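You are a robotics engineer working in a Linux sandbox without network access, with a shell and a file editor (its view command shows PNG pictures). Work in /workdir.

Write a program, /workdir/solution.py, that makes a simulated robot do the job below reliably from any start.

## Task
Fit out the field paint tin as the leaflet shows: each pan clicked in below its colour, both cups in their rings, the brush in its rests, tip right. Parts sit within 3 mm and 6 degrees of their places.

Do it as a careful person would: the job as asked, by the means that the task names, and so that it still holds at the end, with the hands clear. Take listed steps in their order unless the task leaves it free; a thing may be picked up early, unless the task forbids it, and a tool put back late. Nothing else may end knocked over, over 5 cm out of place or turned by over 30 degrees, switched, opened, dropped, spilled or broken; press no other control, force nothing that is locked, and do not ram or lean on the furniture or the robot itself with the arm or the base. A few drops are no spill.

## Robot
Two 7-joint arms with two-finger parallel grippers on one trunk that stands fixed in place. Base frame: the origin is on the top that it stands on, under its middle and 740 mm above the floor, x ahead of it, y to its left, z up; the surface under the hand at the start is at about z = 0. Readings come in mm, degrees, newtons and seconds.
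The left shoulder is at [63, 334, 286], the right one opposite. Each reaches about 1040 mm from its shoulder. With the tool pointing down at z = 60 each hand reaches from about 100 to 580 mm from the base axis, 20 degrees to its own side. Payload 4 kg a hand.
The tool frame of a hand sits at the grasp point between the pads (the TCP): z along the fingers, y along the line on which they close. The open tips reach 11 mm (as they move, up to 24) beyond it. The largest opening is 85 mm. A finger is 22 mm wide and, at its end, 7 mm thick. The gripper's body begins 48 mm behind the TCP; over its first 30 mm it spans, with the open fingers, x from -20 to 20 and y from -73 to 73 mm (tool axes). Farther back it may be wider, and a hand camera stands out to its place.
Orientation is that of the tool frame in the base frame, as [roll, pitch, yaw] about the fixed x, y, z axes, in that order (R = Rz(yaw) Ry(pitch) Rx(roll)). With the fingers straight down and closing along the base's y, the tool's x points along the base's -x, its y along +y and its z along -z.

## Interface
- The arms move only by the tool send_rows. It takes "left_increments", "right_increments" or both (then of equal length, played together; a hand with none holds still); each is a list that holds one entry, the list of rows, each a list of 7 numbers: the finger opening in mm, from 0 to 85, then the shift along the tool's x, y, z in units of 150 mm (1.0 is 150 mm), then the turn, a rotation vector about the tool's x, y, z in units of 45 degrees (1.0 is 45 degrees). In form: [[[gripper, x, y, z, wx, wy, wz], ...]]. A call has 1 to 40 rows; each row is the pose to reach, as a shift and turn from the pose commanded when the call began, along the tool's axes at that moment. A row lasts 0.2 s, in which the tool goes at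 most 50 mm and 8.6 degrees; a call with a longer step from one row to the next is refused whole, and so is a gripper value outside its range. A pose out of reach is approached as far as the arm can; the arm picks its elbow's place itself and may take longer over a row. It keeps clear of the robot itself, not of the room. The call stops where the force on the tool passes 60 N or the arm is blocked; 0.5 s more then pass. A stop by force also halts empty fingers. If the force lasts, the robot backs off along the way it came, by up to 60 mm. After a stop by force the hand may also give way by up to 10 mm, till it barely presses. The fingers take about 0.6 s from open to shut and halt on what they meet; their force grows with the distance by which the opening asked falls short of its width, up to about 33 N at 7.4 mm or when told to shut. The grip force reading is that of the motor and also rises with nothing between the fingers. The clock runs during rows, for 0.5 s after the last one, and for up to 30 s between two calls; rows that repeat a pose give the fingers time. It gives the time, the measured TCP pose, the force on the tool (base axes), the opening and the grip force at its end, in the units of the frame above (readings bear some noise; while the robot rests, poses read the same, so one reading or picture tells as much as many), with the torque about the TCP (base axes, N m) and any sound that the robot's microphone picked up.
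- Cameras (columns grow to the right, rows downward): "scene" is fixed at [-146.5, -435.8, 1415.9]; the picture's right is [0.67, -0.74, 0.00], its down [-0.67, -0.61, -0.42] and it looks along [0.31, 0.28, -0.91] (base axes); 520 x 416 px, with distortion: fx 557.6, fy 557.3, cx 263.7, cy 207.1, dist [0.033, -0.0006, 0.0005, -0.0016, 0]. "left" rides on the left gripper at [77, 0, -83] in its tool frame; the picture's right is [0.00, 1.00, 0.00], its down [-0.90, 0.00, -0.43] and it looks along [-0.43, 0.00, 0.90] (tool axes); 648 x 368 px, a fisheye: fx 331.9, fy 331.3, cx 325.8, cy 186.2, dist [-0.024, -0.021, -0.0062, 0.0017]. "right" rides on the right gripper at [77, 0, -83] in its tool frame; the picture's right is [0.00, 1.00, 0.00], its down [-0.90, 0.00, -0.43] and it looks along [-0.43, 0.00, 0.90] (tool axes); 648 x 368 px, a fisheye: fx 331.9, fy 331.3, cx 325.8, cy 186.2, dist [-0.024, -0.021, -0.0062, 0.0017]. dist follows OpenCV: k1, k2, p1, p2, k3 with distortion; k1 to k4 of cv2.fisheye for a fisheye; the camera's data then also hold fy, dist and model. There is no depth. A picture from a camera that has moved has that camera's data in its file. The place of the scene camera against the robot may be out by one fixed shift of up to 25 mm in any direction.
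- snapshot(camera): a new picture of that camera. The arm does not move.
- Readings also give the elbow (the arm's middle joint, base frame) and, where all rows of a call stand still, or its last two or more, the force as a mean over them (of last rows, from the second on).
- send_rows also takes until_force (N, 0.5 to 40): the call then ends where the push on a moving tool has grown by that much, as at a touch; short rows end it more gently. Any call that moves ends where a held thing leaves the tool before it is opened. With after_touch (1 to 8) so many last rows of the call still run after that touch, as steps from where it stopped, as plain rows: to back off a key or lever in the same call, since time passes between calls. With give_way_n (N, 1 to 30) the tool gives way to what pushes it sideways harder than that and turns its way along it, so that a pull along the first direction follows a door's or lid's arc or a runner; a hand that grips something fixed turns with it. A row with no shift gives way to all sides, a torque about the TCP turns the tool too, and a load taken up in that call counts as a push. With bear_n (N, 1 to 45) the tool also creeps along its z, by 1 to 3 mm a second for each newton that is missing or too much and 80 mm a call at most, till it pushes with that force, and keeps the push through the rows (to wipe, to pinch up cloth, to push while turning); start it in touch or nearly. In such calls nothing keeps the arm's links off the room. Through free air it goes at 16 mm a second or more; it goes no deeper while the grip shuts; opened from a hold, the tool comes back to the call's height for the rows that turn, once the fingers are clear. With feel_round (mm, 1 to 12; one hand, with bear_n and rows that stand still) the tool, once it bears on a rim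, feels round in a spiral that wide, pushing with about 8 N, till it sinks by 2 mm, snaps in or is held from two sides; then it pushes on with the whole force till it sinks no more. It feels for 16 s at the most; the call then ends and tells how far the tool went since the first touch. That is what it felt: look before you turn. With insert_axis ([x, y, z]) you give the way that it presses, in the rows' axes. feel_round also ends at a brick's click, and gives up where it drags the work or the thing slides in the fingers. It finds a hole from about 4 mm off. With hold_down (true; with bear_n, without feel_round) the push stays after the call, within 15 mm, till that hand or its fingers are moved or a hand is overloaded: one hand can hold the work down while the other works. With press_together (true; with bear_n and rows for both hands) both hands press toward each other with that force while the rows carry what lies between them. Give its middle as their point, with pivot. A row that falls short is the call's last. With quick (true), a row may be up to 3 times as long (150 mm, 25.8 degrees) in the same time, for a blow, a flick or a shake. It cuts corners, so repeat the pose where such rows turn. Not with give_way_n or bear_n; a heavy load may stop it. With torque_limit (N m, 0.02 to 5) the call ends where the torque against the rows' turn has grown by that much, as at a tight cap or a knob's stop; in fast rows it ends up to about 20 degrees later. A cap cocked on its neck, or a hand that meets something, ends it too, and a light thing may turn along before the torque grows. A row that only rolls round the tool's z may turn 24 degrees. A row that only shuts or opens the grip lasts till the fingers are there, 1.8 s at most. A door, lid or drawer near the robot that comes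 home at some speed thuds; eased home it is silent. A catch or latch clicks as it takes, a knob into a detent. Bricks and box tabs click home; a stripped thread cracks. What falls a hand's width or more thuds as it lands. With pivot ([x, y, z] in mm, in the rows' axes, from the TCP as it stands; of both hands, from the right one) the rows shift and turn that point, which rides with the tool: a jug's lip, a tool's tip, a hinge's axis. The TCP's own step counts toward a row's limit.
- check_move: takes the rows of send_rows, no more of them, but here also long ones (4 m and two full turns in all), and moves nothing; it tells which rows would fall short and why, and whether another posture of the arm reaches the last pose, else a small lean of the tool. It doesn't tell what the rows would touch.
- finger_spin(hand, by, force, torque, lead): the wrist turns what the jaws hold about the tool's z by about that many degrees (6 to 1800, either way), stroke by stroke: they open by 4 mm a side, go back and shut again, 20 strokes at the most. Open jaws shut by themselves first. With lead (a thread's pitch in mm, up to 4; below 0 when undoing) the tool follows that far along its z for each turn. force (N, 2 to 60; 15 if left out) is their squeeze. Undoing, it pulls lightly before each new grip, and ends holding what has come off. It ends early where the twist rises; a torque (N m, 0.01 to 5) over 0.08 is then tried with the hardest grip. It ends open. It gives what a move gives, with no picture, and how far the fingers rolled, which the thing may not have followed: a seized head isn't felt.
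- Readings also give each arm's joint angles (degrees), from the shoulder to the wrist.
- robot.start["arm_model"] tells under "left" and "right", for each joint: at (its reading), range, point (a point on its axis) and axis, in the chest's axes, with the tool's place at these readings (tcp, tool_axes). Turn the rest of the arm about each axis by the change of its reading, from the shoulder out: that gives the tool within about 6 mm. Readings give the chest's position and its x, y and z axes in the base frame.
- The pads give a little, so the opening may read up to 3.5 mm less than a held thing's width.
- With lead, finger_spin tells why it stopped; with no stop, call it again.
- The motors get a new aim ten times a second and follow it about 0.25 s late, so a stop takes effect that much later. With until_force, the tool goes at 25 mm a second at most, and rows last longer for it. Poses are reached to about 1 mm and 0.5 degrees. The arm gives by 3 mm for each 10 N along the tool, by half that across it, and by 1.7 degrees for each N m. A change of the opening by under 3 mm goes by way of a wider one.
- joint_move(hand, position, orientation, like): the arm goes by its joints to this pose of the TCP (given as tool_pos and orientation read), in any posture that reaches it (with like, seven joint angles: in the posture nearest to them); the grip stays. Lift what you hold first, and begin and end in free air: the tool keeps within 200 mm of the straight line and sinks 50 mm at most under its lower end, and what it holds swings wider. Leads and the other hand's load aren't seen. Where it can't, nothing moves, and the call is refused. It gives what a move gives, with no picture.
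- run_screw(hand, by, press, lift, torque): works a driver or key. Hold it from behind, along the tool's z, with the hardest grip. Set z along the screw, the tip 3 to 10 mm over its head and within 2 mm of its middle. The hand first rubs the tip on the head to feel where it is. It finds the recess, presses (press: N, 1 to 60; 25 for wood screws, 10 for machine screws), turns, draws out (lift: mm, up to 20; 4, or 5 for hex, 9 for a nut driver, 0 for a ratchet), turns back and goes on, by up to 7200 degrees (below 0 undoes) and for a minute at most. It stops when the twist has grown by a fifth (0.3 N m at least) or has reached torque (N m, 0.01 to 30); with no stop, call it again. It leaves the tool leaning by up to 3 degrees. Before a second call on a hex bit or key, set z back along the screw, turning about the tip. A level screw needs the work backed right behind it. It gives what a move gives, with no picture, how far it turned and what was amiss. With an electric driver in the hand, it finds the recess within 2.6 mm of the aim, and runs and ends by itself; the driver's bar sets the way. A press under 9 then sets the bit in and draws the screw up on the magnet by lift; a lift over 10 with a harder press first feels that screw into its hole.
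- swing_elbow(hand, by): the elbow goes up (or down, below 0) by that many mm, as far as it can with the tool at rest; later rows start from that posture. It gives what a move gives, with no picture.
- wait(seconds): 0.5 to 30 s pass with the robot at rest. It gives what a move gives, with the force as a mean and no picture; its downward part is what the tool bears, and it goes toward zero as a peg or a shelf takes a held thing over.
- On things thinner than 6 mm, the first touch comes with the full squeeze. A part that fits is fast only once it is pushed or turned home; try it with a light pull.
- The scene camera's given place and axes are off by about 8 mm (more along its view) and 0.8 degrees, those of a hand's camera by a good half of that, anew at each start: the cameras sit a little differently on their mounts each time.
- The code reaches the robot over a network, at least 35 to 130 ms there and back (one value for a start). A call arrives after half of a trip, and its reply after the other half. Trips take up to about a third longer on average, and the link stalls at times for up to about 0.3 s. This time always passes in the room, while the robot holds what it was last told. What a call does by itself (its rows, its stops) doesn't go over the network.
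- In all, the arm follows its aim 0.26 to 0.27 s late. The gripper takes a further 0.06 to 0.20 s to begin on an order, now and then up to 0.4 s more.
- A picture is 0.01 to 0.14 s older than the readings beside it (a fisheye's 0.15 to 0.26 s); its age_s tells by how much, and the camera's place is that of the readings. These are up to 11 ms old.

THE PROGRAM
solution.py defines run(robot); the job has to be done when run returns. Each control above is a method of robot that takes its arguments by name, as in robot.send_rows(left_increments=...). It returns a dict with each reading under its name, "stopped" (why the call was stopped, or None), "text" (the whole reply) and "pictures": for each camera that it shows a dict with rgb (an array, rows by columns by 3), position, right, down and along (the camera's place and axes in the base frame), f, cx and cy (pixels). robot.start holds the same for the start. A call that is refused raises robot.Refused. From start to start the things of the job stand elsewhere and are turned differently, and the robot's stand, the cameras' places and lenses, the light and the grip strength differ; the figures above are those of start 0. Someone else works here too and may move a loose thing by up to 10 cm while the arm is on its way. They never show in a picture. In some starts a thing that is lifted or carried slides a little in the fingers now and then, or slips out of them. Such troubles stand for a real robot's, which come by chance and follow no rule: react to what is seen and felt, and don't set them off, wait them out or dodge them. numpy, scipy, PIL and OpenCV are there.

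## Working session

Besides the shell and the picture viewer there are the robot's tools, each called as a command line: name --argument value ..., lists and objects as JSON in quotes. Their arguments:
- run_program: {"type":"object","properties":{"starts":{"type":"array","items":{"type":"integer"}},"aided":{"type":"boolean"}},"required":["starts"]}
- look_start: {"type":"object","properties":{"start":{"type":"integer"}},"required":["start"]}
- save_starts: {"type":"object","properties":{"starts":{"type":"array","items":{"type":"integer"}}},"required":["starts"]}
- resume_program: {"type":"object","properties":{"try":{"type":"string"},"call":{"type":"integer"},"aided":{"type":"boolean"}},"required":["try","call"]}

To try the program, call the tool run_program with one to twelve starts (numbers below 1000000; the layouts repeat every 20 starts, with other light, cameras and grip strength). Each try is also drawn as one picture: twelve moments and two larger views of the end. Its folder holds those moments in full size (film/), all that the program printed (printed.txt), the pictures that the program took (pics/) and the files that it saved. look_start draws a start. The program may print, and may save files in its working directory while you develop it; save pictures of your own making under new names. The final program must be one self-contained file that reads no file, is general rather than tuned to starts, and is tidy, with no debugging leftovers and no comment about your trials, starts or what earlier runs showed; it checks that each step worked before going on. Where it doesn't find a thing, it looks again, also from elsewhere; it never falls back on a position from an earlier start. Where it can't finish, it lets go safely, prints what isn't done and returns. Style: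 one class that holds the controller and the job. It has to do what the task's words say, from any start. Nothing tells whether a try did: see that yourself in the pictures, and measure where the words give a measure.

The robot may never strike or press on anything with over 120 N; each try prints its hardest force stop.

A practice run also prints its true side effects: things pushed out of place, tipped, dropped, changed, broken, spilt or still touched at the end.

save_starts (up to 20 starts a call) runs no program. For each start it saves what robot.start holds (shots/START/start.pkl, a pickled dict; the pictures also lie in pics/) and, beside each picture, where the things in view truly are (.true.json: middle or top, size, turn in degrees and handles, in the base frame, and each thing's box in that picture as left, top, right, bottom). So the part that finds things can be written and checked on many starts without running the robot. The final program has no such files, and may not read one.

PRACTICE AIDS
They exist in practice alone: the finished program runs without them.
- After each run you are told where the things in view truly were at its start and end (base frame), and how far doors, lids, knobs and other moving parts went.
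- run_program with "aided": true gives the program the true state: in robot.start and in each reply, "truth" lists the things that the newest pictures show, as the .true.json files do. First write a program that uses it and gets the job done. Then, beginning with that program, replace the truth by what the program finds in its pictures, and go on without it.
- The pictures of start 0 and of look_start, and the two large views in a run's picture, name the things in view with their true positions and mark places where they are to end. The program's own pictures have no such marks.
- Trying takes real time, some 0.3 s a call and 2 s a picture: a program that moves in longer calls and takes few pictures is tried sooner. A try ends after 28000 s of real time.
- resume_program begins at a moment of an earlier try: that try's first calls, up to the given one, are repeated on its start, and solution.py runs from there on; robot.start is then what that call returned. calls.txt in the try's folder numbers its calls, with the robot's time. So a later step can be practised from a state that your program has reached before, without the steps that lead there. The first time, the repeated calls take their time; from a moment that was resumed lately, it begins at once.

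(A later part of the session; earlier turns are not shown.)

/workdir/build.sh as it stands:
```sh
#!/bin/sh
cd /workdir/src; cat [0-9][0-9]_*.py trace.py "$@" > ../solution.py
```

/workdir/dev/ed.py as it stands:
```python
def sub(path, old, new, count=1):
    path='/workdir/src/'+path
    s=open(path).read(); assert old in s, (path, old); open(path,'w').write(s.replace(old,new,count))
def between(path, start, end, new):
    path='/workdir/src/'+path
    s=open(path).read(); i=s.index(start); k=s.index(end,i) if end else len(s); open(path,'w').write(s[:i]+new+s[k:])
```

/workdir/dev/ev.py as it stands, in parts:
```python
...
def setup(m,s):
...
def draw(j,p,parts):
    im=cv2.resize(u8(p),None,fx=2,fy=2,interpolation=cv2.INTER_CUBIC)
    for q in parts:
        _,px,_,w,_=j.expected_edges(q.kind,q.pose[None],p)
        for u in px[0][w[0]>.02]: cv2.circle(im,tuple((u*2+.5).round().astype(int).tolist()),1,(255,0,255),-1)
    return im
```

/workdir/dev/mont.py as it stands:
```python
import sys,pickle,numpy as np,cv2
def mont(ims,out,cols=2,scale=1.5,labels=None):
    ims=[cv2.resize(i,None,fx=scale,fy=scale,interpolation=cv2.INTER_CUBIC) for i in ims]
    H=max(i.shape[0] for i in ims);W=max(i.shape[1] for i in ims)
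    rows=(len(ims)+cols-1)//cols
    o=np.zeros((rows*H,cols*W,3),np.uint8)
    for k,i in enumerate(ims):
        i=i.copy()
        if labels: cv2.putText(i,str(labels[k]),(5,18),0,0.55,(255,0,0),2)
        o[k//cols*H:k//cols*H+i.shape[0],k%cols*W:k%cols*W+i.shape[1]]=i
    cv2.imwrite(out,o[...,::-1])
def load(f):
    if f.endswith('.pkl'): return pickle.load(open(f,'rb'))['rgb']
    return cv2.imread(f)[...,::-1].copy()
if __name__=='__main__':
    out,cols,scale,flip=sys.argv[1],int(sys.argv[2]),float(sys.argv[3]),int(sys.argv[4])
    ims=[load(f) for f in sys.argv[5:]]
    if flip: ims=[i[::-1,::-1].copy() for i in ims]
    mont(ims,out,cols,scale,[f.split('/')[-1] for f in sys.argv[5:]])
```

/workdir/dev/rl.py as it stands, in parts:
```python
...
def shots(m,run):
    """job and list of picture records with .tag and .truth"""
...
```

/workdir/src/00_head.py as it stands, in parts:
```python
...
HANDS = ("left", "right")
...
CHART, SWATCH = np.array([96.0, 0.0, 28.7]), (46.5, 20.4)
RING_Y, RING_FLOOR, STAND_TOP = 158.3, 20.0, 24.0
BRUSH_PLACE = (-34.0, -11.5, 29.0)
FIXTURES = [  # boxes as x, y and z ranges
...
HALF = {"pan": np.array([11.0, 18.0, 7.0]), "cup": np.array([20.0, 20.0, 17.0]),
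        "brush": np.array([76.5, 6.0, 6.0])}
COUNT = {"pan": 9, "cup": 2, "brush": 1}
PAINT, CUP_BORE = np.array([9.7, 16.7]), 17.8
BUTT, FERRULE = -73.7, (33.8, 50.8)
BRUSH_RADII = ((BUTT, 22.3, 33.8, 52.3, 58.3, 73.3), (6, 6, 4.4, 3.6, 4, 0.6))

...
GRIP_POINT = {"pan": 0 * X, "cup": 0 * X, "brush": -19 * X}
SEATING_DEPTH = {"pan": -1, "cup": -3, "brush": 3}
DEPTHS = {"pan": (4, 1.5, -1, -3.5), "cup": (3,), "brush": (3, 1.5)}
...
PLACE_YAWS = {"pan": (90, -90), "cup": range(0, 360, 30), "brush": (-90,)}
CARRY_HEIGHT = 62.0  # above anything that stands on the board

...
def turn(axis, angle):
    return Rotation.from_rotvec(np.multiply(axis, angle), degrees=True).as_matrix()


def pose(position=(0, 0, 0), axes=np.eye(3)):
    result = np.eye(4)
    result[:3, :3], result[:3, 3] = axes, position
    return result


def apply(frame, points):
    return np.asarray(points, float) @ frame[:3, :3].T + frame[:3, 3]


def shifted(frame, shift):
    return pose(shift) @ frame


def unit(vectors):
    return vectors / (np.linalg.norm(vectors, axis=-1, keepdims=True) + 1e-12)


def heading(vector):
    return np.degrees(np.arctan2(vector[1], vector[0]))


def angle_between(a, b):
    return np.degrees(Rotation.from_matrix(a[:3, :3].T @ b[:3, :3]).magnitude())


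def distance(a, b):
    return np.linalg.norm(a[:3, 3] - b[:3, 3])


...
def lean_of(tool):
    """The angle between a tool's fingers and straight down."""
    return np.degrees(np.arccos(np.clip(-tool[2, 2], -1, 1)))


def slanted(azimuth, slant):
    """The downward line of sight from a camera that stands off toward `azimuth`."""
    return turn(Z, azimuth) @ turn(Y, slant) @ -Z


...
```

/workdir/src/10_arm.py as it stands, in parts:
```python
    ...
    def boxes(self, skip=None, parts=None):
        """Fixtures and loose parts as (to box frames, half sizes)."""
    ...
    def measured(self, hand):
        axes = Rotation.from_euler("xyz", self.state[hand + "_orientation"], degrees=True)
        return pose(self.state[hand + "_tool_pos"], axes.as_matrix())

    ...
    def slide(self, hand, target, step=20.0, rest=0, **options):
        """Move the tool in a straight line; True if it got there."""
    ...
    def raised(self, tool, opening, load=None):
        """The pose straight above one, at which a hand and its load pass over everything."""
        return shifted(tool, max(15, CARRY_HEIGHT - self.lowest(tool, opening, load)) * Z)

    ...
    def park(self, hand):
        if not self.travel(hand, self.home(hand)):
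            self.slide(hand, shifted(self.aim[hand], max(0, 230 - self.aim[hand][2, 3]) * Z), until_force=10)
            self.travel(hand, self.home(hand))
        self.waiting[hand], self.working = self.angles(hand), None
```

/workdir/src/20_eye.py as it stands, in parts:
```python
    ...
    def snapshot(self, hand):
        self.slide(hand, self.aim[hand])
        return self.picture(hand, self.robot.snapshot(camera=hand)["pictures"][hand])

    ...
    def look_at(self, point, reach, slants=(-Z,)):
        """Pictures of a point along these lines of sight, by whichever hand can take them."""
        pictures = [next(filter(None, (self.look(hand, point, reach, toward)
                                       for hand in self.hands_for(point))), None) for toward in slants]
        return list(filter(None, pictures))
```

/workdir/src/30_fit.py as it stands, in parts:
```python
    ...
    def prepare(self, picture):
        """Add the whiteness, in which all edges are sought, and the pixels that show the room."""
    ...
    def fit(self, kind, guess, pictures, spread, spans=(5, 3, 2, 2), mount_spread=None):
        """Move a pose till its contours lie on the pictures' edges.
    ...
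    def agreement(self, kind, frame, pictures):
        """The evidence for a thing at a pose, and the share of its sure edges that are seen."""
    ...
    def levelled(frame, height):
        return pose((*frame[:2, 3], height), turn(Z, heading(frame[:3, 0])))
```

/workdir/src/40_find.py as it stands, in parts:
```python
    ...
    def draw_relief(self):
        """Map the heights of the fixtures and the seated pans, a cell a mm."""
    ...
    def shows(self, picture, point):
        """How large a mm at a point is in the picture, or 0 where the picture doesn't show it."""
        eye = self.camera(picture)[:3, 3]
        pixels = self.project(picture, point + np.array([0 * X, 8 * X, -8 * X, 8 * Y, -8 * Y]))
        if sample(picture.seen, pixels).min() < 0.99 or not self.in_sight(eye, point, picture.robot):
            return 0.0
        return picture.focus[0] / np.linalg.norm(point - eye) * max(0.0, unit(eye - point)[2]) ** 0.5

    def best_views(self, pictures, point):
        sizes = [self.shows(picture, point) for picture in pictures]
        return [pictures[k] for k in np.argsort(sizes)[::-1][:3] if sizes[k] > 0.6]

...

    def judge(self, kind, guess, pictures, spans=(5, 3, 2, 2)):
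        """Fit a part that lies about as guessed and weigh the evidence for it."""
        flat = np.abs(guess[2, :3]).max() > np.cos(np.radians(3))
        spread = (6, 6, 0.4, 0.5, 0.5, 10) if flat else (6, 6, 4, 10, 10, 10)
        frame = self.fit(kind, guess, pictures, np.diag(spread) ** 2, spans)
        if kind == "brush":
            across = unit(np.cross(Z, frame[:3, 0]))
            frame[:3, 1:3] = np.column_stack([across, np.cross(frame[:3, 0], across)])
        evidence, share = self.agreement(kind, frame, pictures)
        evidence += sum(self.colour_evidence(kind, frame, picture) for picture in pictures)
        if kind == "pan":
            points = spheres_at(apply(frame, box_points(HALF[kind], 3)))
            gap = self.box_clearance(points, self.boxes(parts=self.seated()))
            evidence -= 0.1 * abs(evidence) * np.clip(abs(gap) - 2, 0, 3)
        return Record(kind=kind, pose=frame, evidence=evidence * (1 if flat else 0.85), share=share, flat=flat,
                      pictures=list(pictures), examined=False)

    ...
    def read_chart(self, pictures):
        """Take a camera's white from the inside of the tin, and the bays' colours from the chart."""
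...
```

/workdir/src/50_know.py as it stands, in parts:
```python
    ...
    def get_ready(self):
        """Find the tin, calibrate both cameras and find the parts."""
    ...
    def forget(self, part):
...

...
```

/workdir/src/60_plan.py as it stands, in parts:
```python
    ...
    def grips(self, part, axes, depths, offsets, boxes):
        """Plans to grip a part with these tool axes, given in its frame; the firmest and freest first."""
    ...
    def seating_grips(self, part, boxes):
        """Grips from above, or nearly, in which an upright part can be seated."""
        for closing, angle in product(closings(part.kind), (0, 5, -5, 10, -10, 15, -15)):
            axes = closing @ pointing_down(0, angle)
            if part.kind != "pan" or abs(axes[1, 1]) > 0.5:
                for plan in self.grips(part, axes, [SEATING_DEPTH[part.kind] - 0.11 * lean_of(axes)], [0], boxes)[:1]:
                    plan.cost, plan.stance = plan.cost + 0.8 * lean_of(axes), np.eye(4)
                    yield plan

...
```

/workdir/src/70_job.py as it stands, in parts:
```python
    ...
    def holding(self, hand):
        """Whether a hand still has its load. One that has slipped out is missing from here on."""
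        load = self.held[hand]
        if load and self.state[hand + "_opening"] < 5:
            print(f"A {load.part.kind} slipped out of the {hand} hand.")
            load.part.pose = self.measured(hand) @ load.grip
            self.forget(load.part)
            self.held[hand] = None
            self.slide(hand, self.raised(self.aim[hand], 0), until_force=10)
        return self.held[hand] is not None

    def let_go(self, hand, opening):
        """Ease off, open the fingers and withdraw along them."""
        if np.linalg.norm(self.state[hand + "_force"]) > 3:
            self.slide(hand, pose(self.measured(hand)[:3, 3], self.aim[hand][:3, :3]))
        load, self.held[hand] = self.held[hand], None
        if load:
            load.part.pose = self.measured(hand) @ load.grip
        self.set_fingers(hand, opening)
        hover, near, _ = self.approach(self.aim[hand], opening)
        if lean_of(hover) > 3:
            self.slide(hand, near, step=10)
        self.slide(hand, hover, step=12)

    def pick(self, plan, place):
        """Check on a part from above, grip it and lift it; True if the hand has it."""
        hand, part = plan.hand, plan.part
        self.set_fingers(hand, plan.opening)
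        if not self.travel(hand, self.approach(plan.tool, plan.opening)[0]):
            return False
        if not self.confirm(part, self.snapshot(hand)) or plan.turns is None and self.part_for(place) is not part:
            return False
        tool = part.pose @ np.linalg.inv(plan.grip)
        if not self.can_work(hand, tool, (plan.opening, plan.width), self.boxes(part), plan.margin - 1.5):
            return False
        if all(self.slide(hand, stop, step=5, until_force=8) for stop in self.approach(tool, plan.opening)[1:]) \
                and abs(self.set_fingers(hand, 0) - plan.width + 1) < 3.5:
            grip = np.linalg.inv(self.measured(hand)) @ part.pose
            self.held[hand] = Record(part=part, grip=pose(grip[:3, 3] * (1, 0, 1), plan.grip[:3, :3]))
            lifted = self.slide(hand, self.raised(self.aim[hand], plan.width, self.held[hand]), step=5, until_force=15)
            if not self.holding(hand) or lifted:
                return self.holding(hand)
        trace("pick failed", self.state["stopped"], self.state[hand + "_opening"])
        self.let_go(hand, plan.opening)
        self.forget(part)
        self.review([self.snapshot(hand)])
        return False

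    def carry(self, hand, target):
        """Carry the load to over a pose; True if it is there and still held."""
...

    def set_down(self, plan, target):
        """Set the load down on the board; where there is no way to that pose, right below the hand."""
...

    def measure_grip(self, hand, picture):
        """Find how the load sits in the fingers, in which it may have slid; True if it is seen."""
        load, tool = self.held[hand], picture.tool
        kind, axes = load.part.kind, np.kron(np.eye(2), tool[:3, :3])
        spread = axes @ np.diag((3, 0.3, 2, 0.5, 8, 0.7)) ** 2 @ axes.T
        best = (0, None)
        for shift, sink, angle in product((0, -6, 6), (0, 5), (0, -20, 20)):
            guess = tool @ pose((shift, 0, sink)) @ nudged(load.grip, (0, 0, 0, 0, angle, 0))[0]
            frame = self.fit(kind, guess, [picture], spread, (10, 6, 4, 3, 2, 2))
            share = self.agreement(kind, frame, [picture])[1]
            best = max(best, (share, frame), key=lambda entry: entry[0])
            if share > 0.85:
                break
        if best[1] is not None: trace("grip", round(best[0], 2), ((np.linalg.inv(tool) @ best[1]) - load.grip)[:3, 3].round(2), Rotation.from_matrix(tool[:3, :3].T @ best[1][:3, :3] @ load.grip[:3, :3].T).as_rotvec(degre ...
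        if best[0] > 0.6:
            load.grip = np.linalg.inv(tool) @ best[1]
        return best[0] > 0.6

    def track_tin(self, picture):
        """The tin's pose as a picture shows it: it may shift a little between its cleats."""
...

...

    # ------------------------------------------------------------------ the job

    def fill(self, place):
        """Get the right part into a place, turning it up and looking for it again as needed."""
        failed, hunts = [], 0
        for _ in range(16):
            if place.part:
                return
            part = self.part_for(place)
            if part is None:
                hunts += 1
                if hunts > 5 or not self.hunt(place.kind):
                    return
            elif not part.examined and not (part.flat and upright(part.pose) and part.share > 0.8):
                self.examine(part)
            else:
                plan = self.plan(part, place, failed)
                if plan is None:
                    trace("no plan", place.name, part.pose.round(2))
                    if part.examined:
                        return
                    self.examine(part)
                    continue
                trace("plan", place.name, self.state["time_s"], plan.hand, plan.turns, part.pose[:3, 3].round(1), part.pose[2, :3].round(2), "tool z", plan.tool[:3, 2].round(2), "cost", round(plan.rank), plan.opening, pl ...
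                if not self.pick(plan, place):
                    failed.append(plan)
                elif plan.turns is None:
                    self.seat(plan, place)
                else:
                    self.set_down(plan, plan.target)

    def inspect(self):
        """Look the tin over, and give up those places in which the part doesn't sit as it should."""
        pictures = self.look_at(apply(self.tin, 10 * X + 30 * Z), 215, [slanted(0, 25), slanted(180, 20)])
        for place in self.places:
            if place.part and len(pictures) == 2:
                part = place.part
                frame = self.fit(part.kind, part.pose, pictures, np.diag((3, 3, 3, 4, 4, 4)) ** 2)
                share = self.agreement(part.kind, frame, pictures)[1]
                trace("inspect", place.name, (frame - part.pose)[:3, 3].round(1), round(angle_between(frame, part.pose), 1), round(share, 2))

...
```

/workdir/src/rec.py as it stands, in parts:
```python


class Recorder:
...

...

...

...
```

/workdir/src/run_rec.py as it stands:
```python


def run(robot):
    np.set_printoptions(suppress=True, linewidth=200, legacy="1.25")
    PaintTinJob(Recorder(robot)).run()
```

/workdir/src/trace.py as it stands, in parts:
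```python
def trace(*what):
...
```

```bash
cd /workdir/dev; cat > e1.py <<'EOF'
from ed import *
sub('00_head.py','RING_Y, RING_FLOOR, STAND_TOP = 158.3, 20.0, 24.0','RING_Y, RING_FLOOR, STAND_TOP = 158.3, 22.0, 24.0')
sub('00_head.py','BRUSH_PLACE = (-34.0, -11.5, 29.0)','BRUSH_PLACE = (-34.0, -11.5, 31.0)')
sub('00_head.py','SEATING_DEPTH = {"pan": -1, "cup": -3, "brush": 3}','SEATING_DEPTHS = {"pan": (0.5, -1), "cup": (-1,), "brush": (5.5, 3)}')
sub('00_head.py','CARRY_HEIGHT = 62.0','SEATING_FORCE = {"pan": 22, "cup": 10, "brush": 10}\nCARRY_HEIGHT = 62.0')
sub('60_plan.py','''                for plan in self.grips(part, axes, [SEATING_DEPTH[part.kind] - 0.11 * lean_of(axes)], [0], boxes)[:1]:
''','''                depths = np.subtract(SEATING_DEPTHS[part.kind], 0.11 * lean_of(axes))
                for plan in self.grips(part, axes, depths, [0], boxes)[:1]:
''')
sub('70_job.py','''        if load and self.state[hand + "_opening"] < 5:''','''        if load and (self.state[hand + "_opening"] < 5 or "left the tool" in (self.state["stopped"] or "")):''')
between('70_job.py','    def measure_grip','    # ------------------------------------------------------------------ the job','''    def track_tin(self, pictures):
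        """Follow the tin, which shifts a little between its cleats."""
        tin = self.fit("tin", self.tin, pictures, np.diag((1, 1, 0.05, 0.02, 0.02, 0.2)) ** 2)
        evidence, share = self.agreement("tin", tin, pictures)
        trace("tin", tin[:3, 3].round(2), round(heading(tin[:3, 0]), 2), round(evidence, 1), round(share, 2))
        if share > 0.7:
            self.tin = self.levelled(self.tin + (tin - self.tin) * evidence / (evidence + 40), self.tin[2, 3])

    def press_in(self, hand, place, goal):
        """Lower the tool to its goal: gently, then feeling round, then firmly. True if the load sits.

        A pan has to be heard to click; the other parts have to sink below the rim.
        """
        force, depth = SEATING_FORCE[place.kind], place.rim - place.point[2] + HALF[place.kind][2]

        def height():
            return (self.measured(hand) - goal)[2, 3]

        def home():
            trace("press", place.name, (self.measured(hand) - goal)[:3, 3].round(2), self.state[hand + "_force"], (self.state["stopped"] or "")[:70], [line for line in self.state["text"].split("\\n") if not line.startswith(("left", "right", "chest", "time", "stopped", "head"))])
            return "snap" in self.state["text"] if place.kind == "pan" else height() < depth - 3

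        if not self.slide(hand, shifted(goal, (depth + 8) * Z), step=5, until_force=6):
            return False
        self.slide(hand, shifted(goal, -3.5 * Z), step=1.5, rest=1, until_force=8)
        seated = home()
        if not seated and self.holding(hand) and height() > depth / 2:
            self.ease_off(hand)
            self.slide(hand, self.aim[hand], rest=1, bear_n=force, feel_round=3, insert_axis=(-goal[2, :3]).tolist())
            seated = home()
        if not seated and self.holding(hand):
            self.ease_off(hand)
            self.slide(hand, shifted(self.aim[hand], -0.45 * force * Z), step=1.2, rest=1, until_force=force)
            seated = home()
        return self.holding(hand) and seated

    def lift(self, hand):
        """Raise the load to carrying height with a light pull; False if it is fast or lost."""
        self.ease_off(hand)
        top = self.raised(self.aim[hand], self.state[hand + "_opening"], self.held[hand])
        lifted = self.slide(hand, top, step=5, until_force=8)
        return self.holding(hand) and lifted

    def take_up(self, place, part):
        place.part = part
        self.draw_relief()

    def seat(self, plan, place):
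        """Take the load to its place and seat it. If that fails, it is set down on the board."""
        hand, load = plan.hand, self.held[plan.hand]
        in_tin = np.linalg.inv(self.tin) @ plan.target
        for _ in range(2):
            if not self.carry(hand, self.tin @ in_tin):
                break
            self.track_tin([self.snapshot(hand)])
            seated = self.holding(hand) and self.press_in(hand, place, self.tin @ in_tin @ np.linalg.inv(load.grip))
            if not self.holding(hand):
                return
            if seated or not self.lift(hand):
                if self.holding(hand):
                    self.let_go(hand, plan.width + 8)
                    load.part.pose = self.tin @ in_tin
                    self.take_up(place, load.part)
                return
        if self.holding(hand):
            plan.turns, plan.stance = 0, pose(HALF[place.kind][2] * Z)
            self.set_down(plan, next(self.targets(plan, place, self.boxes(load.part)), None))

''')
sub('70_job.py','''    def let_go(self, hand, opening):
        """Ease off, open the fingers and withdraw along them."""
        if np.linalg.norm(self.state[hand + "_force"]) > 3:
            self.slide(hand, pose(self.measured(hand)[:3, 3], self.aim[hand][:3, :3]))
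''','''    def ease_off(self, hand):
        """Stop pushing: aim the tool at where it is."""
        if np.linalg.norm(self.state[hand + "_force"]) > 3:
            self.slide(hand, pose(self.measured(hand)[:3, 3], self.aim[hand][:3, :3]))

    def let_go(self, hand, opening):
        """Open the fingers and withdraw along them."""
        self.ease_off(hand)
''')
sub('70_job.py','''            lifted = self.slide(hand, self.raised(self.aim[hand], plan.width, self.held[hand]), step=5, until_force=15)
            if not self.holding(hand) or lifted:
                return self.holding(hand)
''','''            if self.lift(hand) or not self.holding(hand):
                return self.holding(hand)
            if self.sits(part, place):
                self.let_go(hand, plan.opening)
                self.take_up(place, part)
                return False
''')
between('70_job.py','    def inspect',None,'''    def sits(self, part, place):
        """Whether a part is in a place, well within what the leaflet allows."""
        seen = np.linalg.inv(self.tin) @ part.pose
        targets = [pose(place.point, turn(Z, yaw)) for yaw in PLACE_YAWS[place.kind]]
        axis = 0 if place.kind == "brush" else 2
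        turned = min(angle_between(seen, target) for target in targets) if place.kind == "pan" \\
            else np.degrees(np.arccos(min(1, seen[:3, axis] @ targets[0][:3, axis])))
        trace("sits", place.name, (seen[:3, 3] - place.point).round(1), round(turned, 1))
        return distance(seen, targets[0]) < (2 if place.kind == "brush" else 3) and turned < 5

    def inspect(self):
        """Look the tin over. Parts that don't sit as they should count as loose again."""
        pictures = self.look_at(apply(self.tin, 10 * X + 30 * Z), 215, [slanted(0, 25), slanted(180, 20)])
        self.track_tin(pictures)
        for place in self.places:
            if place.part and self.best_views(pictures, place.part.pose[:3, 3]):
                part = place.part
                part.pose = self.refit(part.kind, part.pose, pictures, (3, 3, 1.5, 3, 3, 3))
                share = self.agreement(part.kind, part.pose, pictures)[1]
                trace("inspect", place.name, round(share, 2))
                if share < 0.55 or not self.sits(part, place):
                    print(f"The {place.name} doesn't sit as it should.")
                    self.forget(part)

    def undone(self, kinds):
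        return [place for place in self.places if place.kind in kinds and not place.part]

    def fit_out(self):
        """Pans, cups and brush in turn; each stage is inspected, and mended, before the next."""
        for stage in range(len(COUNT)):
            kinds = list(COUNT)[:stage + 1]
            for _ in range(3):
                if self.undone(kinds):
                    for place in self.undone(kinds):
                        self.fill(place)
                    self.inspect()

    def stand_clear(self):
        """Set down whatever a hand still holds, and take the hands away from the tin."""
        for hand in HANDS:
            if self.held[hand]:
                self.set_down(Record(hand=hand, width=self.state[hand + "_opening"]), None)
        if self.working:
            self.park(self.working)

    def run(self):
        for step in (lambda: (self.get_ready(), self.fit_out()), self.stand_clear):
            try:
                step()
            except (GivingUp, self.robot.Refused) as reason:
                print(f"Stopped: {reason}.")
        undone = ", ".join(place.name for place in self.undone(COUNT))
        print(f"Not in place: {undone}." if undone else "The tin is fitted out.")
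''')
between('40_find.py','    def judge','        evidence, share = self.agreement(kind, frame, pictures)','''    def refit(self, kind, guess, pictures, spread, spans=(5, 3, 2, 2)):
        """Fit a part's pose. Few edges cross the brush, so it is also tried along its length."""
        frame = self.fit(kind, guess, pictures, np.diag(spread) ** 2, spans)
        if kind == "brush":
            frame = max((frame @ pose(along * X) for along in sorted(range(-14, 15, 2), key=abs)),
                        key=lambda moved: self.agreement(kind, moved, pictures)[0])
            frame = self.fit(kind, frame, pictures, np.diag(spread) ** 2, (3, 2, 2))
            across = unit(np.cross(Z, frame[:3, 0]))
            frame[:3, 1:3] = np.column_stack([across, np.cross(frame[:3, 0], across)])
        return frame

    def judge(self, kind, guess, pictures, spans=(5, 3, 2, 2)):
        """Fit a part that lies about as guessed and weigh the evidence for it."""
        flat = np.abs(guess[2, :3]).max() > np.cos(np.radians(3))
        spread = (6, 6, 0.4, 0.5, 0.5, 10) if flat else (6, 6, 4, 10, 10, 10)
        frame = self.refit(kind, guess, pictures, spread, spans)
''')
sub('70_job.py','''        if not self.pick(plan, place):''','''        if not self.pick(plan, place):''') if False else None
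EOF
python e1.py; cd ..; ./build.sh rec.py run_rec.py; cd dev; cat > t_brush.py <<'EOF'
from ev import *
m=load()
j,P=shots(m,112)
j.mount['right']=np.array([-2.61,-0.67,-4.58,-0.29,-0.08,-0.75]); j.mount['left']=np.array([-0.91,-0.14,-3.68,-0.19,-0.41,0.])
j.tin=m.pose((305,-130,0.2))
for h in m.HANDS: j.read_chart([p for p in P[2:20] if p.hand==h][:4])
for p in P: j.prepare(p)
g=m.pose((271,-141.5,31),m.turn(m.Z,-90))
V=P[-2:]
for vs in (V,V[:1],V[1:]):
    f=j.refit('brush',g,vs,(3,3,1.5,3,3,3)); print(f[:3,3],f[:3,0],j.agreement('brush',f,vs))
    print([round(j.agreement('brush',f@m.pose(a*m.X),vs)[0],1) for a in range(-14,15,2)])
f=j.refit('brush',g,V,(3,3,1.5,3,3,3))
mont([draw(j,p,[m.Record(kind='brush',pose=f)]) for p in V],'/workdir/view/a.png',1,1)
EOF
python t_brush.py
```

```text
[ 271.33 -136.3    30.75] [ 0. -1.  0.] (np.float64(40.79331251520936), np.float64(0.8985387391293487))
[np.float64(17.4), np.float64(22.6), np.float64(22.6), np.float64(22.1), np.float64(24.9), np.float64(27.1), np.float64(29.4), np.float64(40.8), np.float64(31.7), np.float64(29.5), np.float64(28.9), np.float64(24.4), np.float64(21.8), np.float64(20.3), np.float64(18.3)]
[ 271.08 -136.47   30.42] [-0. -1. -0.] (np.float64(17.15014013392864), np.float64(0.8491435015175214))
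[np.float64(5.1), np.float64(8.0), np.float64(7.3), np.float64(7.9), np.float64(9.1), np.float64(10.0), np.float64(12.0), np.float64(17.2), np.float64(12.1), np.float64(11.3), np.float64(11.7), np.float64(8.4), np.float64(8.1), np.float64(8.1), np.float64(6.5)]
[ 271.35 -136.26   30.06] [ 0.   -1.    0.01] (np.float64(22.912626060471208), np.float64(0.9051201794883021))
[np.float64(11.9), np.float64(14.3), np.float64(14.3), np.float64(13.8), np.float64(15.4), np.float64(16.1), np.float64(16.6), np.float64(22.9), np.float64(18.8), np.float64(17.8), np.float64(17.0), np.float64(14.7), np.float64(13.3), np.float64(12.1), np.float64(11.2)]
```

View /workdir/view/a.png

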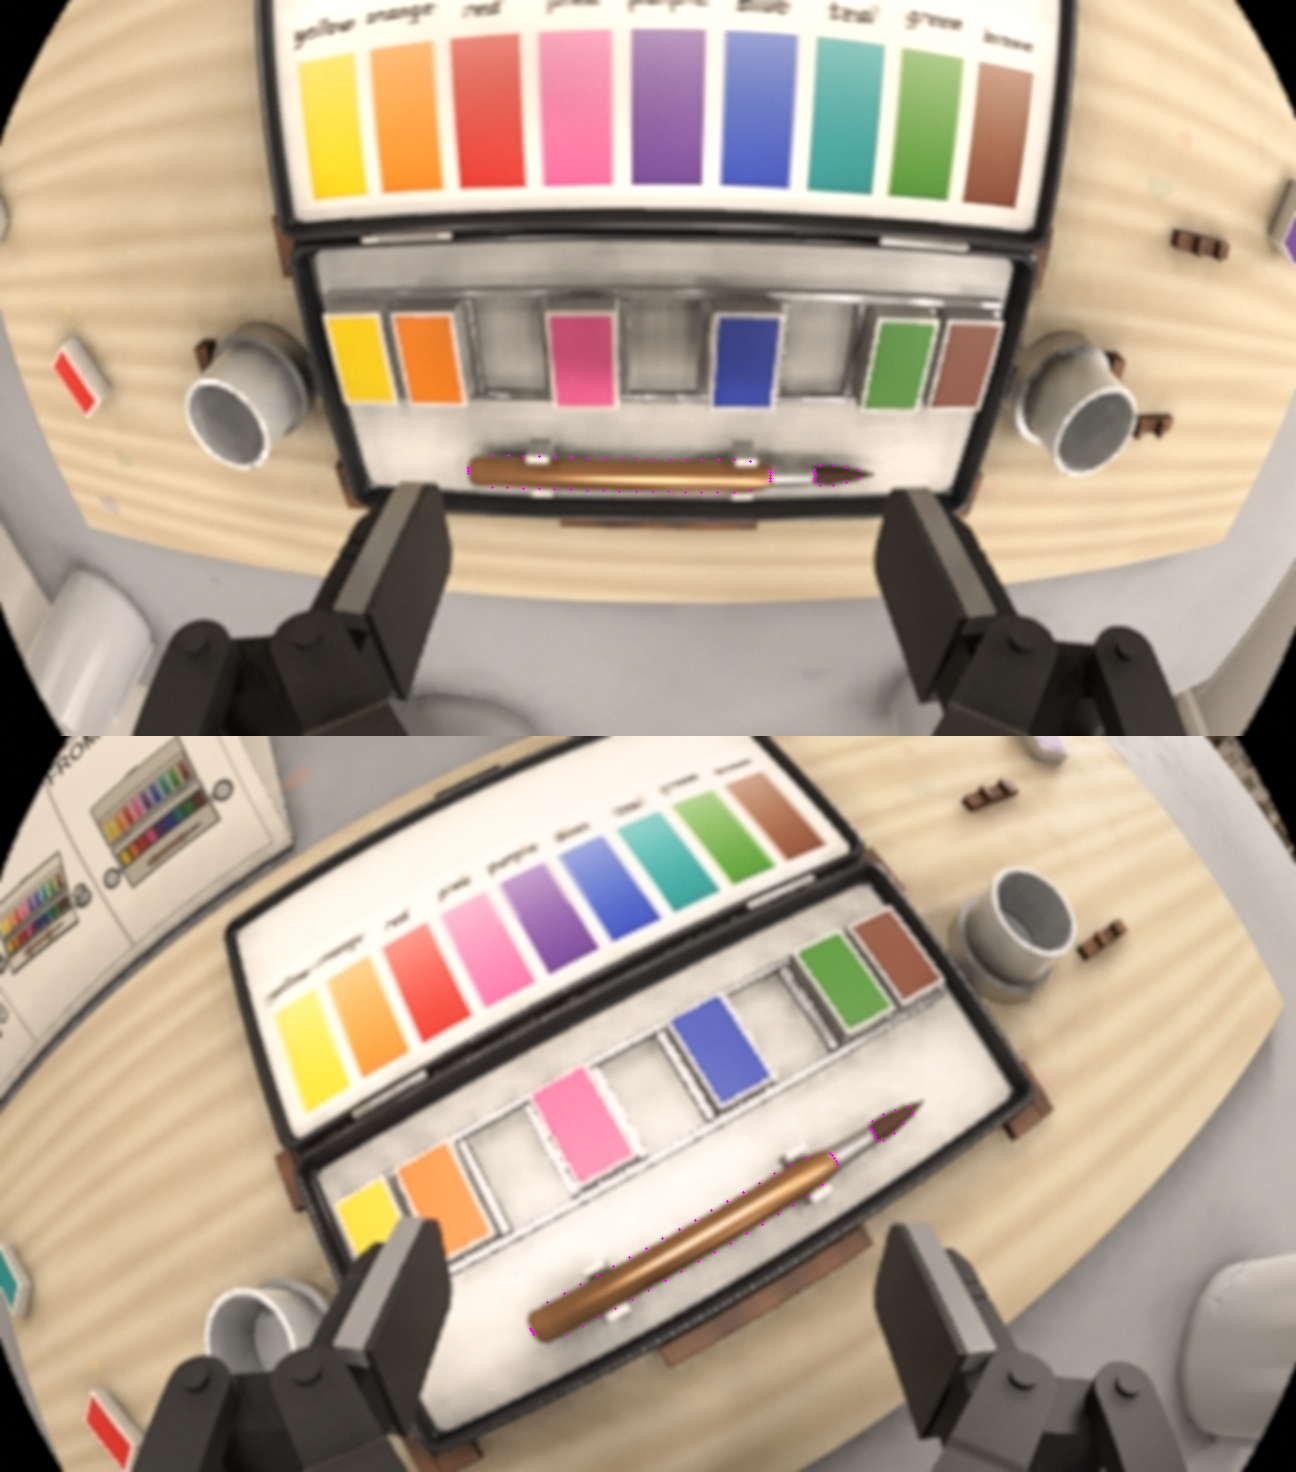

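```bash
cd /workdir; ls runs/00[4-6]*/pics/*.png | wc -l; python dev/mont.py view/a.png 5 0.5 0 runs/003_start3/pics/0*_left.png runs/003_start3/pics/0*_right.png
```

```text
82
```

View /workdir/view/a.png

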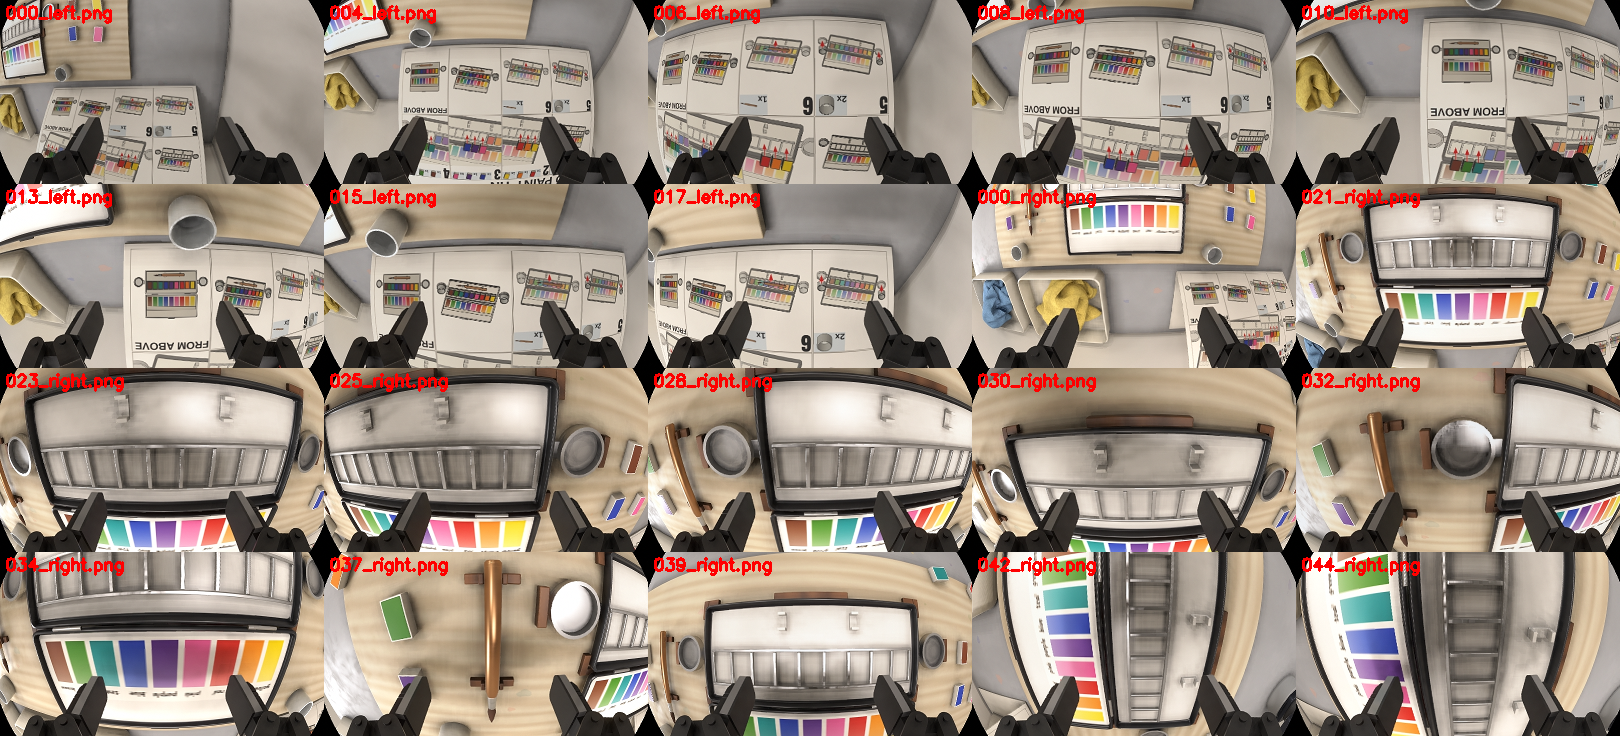

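```bash
cd /workdir; python - <<'EOF'
import cv2,numpy as np
ims=[]
for f,box in (('013_left',(265,150,435,290)),('010_left',(255,50,425,190)),('015_left',(85,150,255,290))):
    im=cv2.imread(f'runs/003_start3/pics/{f}.png')[box[1]:box[3],box[0]:box[2]]
    ims.append(cv2.resize(im[::-1,::-1],None,fx=6,fy=6,interpolation=cv2.INTER_LANCZOS4))
cv2.imwrite('view/a.png',np.hstack(ims[:2]))
EOF
ls dev; grep -l -i "leaflet" dev/*.py
```

```text
ba.py
ba2.py
base.py
cal5.pkl
cam.py
e1.py
ed.py
ev.py
fake.py
geo.py
geo2.py
geo3.py
geo4.py
geo5.py
kin.py
layouts.pkl
leaf.py
mont.py
mounts.pkl
rl.py
src_old
t2.py
t_brush.py
t_cal.py
t_cal2.py
t_chart.py
t_col.py
t_det.py
t_err.py
t_err2.py
t_hold.py
t_hold2.py
t_plan.py
t_prof.py
t_reach.py
t_share.py
t_v.py
dev/e1.py
```

View /workdir/view/a.png

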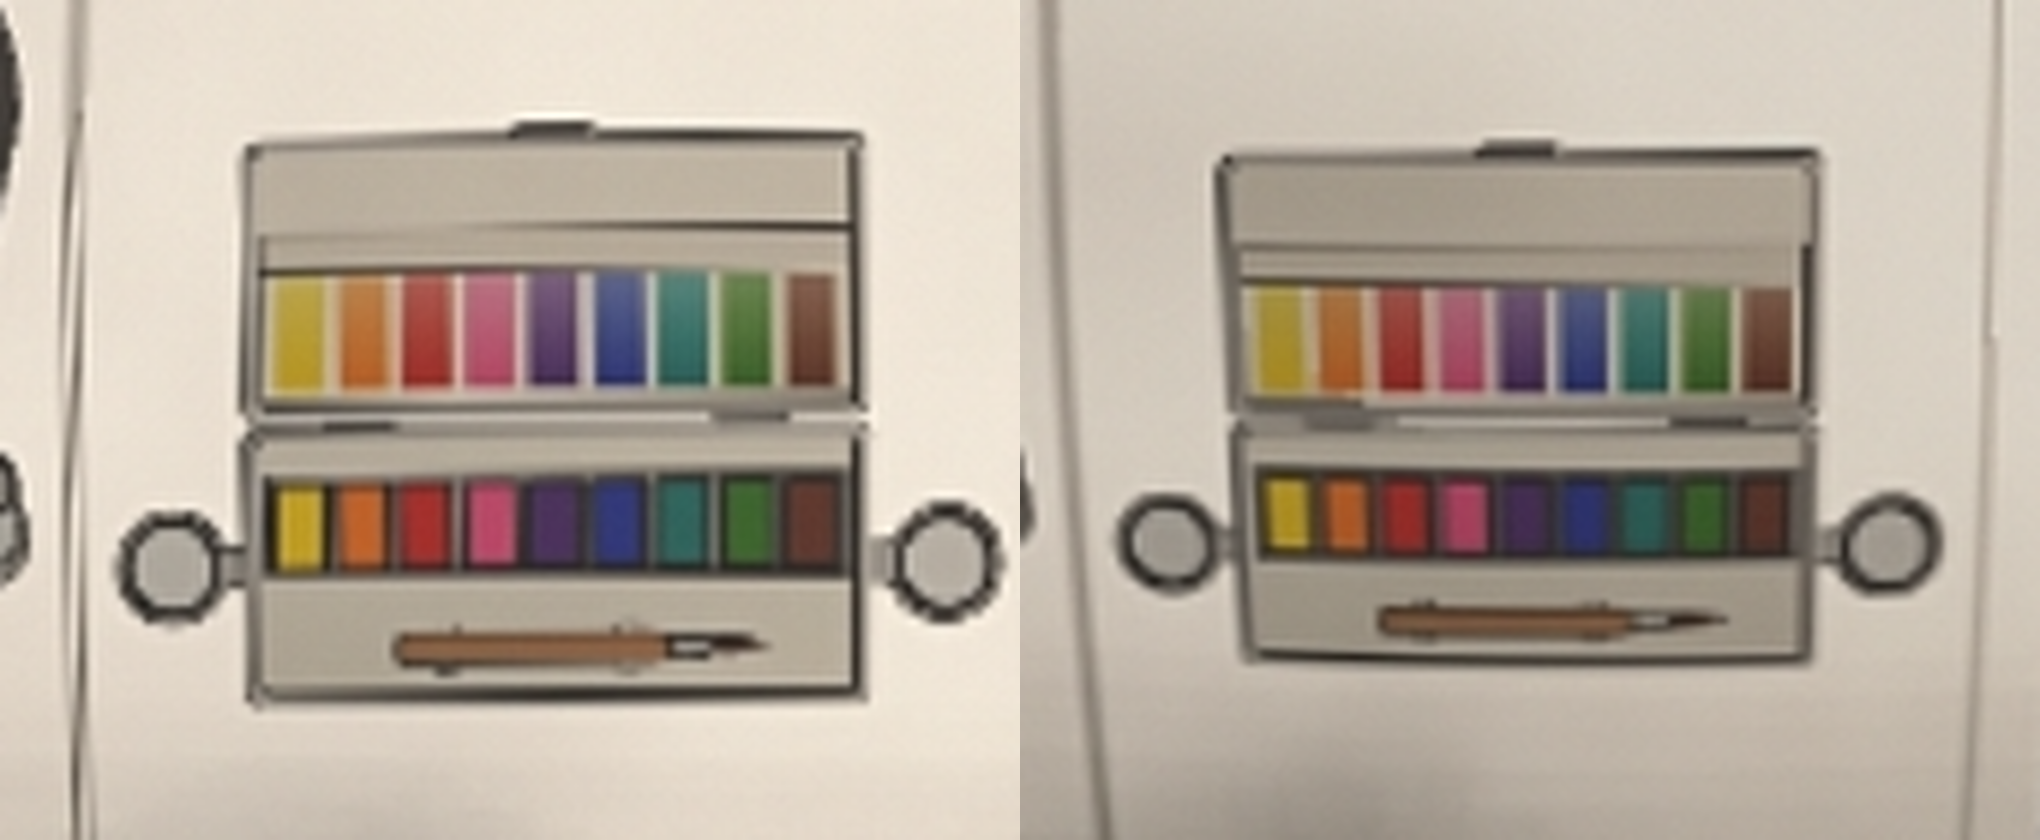

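```bash
cd /workdir/dev; cat > t_brush2.py <<'EOF'
from ev import *
m=load()
for s in (102,107,108,113,114,119):
    j,P=setup(m,s)
    t=[t for p in P for t in (p.truth or []) if 'brush' in t['name']][0]
    c=np.array(t['centre']); g=m.pose(c)
    V=[p for p in P if p.tag in('survey','cal') and j.shows(p,c)>.9]
    f=j.refit('brush',g,j.best_views(V,c),(6,6,.4,.5,.5,10)); 
    print(s,c,t['yaw'],(f[:3,3]-c).round(1),[round((j.refit('brush',g,[p],(6,6,.4,.5,.5,10))[:3,3]-c)[0],1) for p in V])
EOF
python t_brush2.py 2>&1 | sed 's/np.float64//g'
```

```text
102 [ 299. -305.   30.] -90.0 [ 1.5 -0.2 -0.2] [(2.1), (1.2)]
107 [ 299. -355.   30.] -90.0 [ 0.8 -0.2 -0.1] [(0.8), (0.7)]
108 [ 349. -255.   30.] -90.0 [ 0.3  0.7 -0.1] [(0.6), (0.4), (-0.1), (0.1)]
113 [ 349. -355.   30.] -90.0 [-0.2 -0.6 -0.2] [(0.4), (-0.3), (0.0), (-0.1)]
114 [ 299. -405.   30.] -90.0 [ 0.  -0.  -0.3] [(-0.2), (1.0), (-0.2)]
119 [ 299. -305.   30.] -90.0 [ 0.4  0.4 -0. ] [(0.4)]
```

```bash
cd /workdir/dev; python - <<'EOF'
from ed import *
sub('00_head.py','BUTT, FERRULE = -73.7, (33.8, 50.8)','BUTT, FERRULE = -73.1, (34.4, 51.4)')
sub('00_head.py','((BUTT, 22.3, 33.8, 52.3, 58.3, 73.3)','((BUTT, 23, FERRULE[0], 53, 59, 74)')
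EOF
cd ..; ./build.sh rec.py run_rec.py; python -m pyflakes solution.py; cd dev; timeout 500 python t_plan.py 2 12 | cut -c1-170 | tail -42
```

```text
== 2
  pan 2 l None  top 92 c47 0s 185 -335 lean 9 9 w36 -> 271 -2
  pan 3 l 0  top 92 c35 1s 153 252 lean 29 29 w22 -> 415 270
  pan 3 l None  top 91 c8 0s 415 270 lean 0 0 w36 -> 271 -28
  pan 7 l 1  top 102 c61 2s 115 136 lean 45 44 w36 -> 395 190
  pan 7 l 0  top 120 c59 1s 395 168 lean 44 45 w36 -> 395 190
  pan 7 l None  top 91 c2 0s 395 190 lean 0 0 w36 -> 271 -132
== 12
python3.13: No module named pyflakes
```

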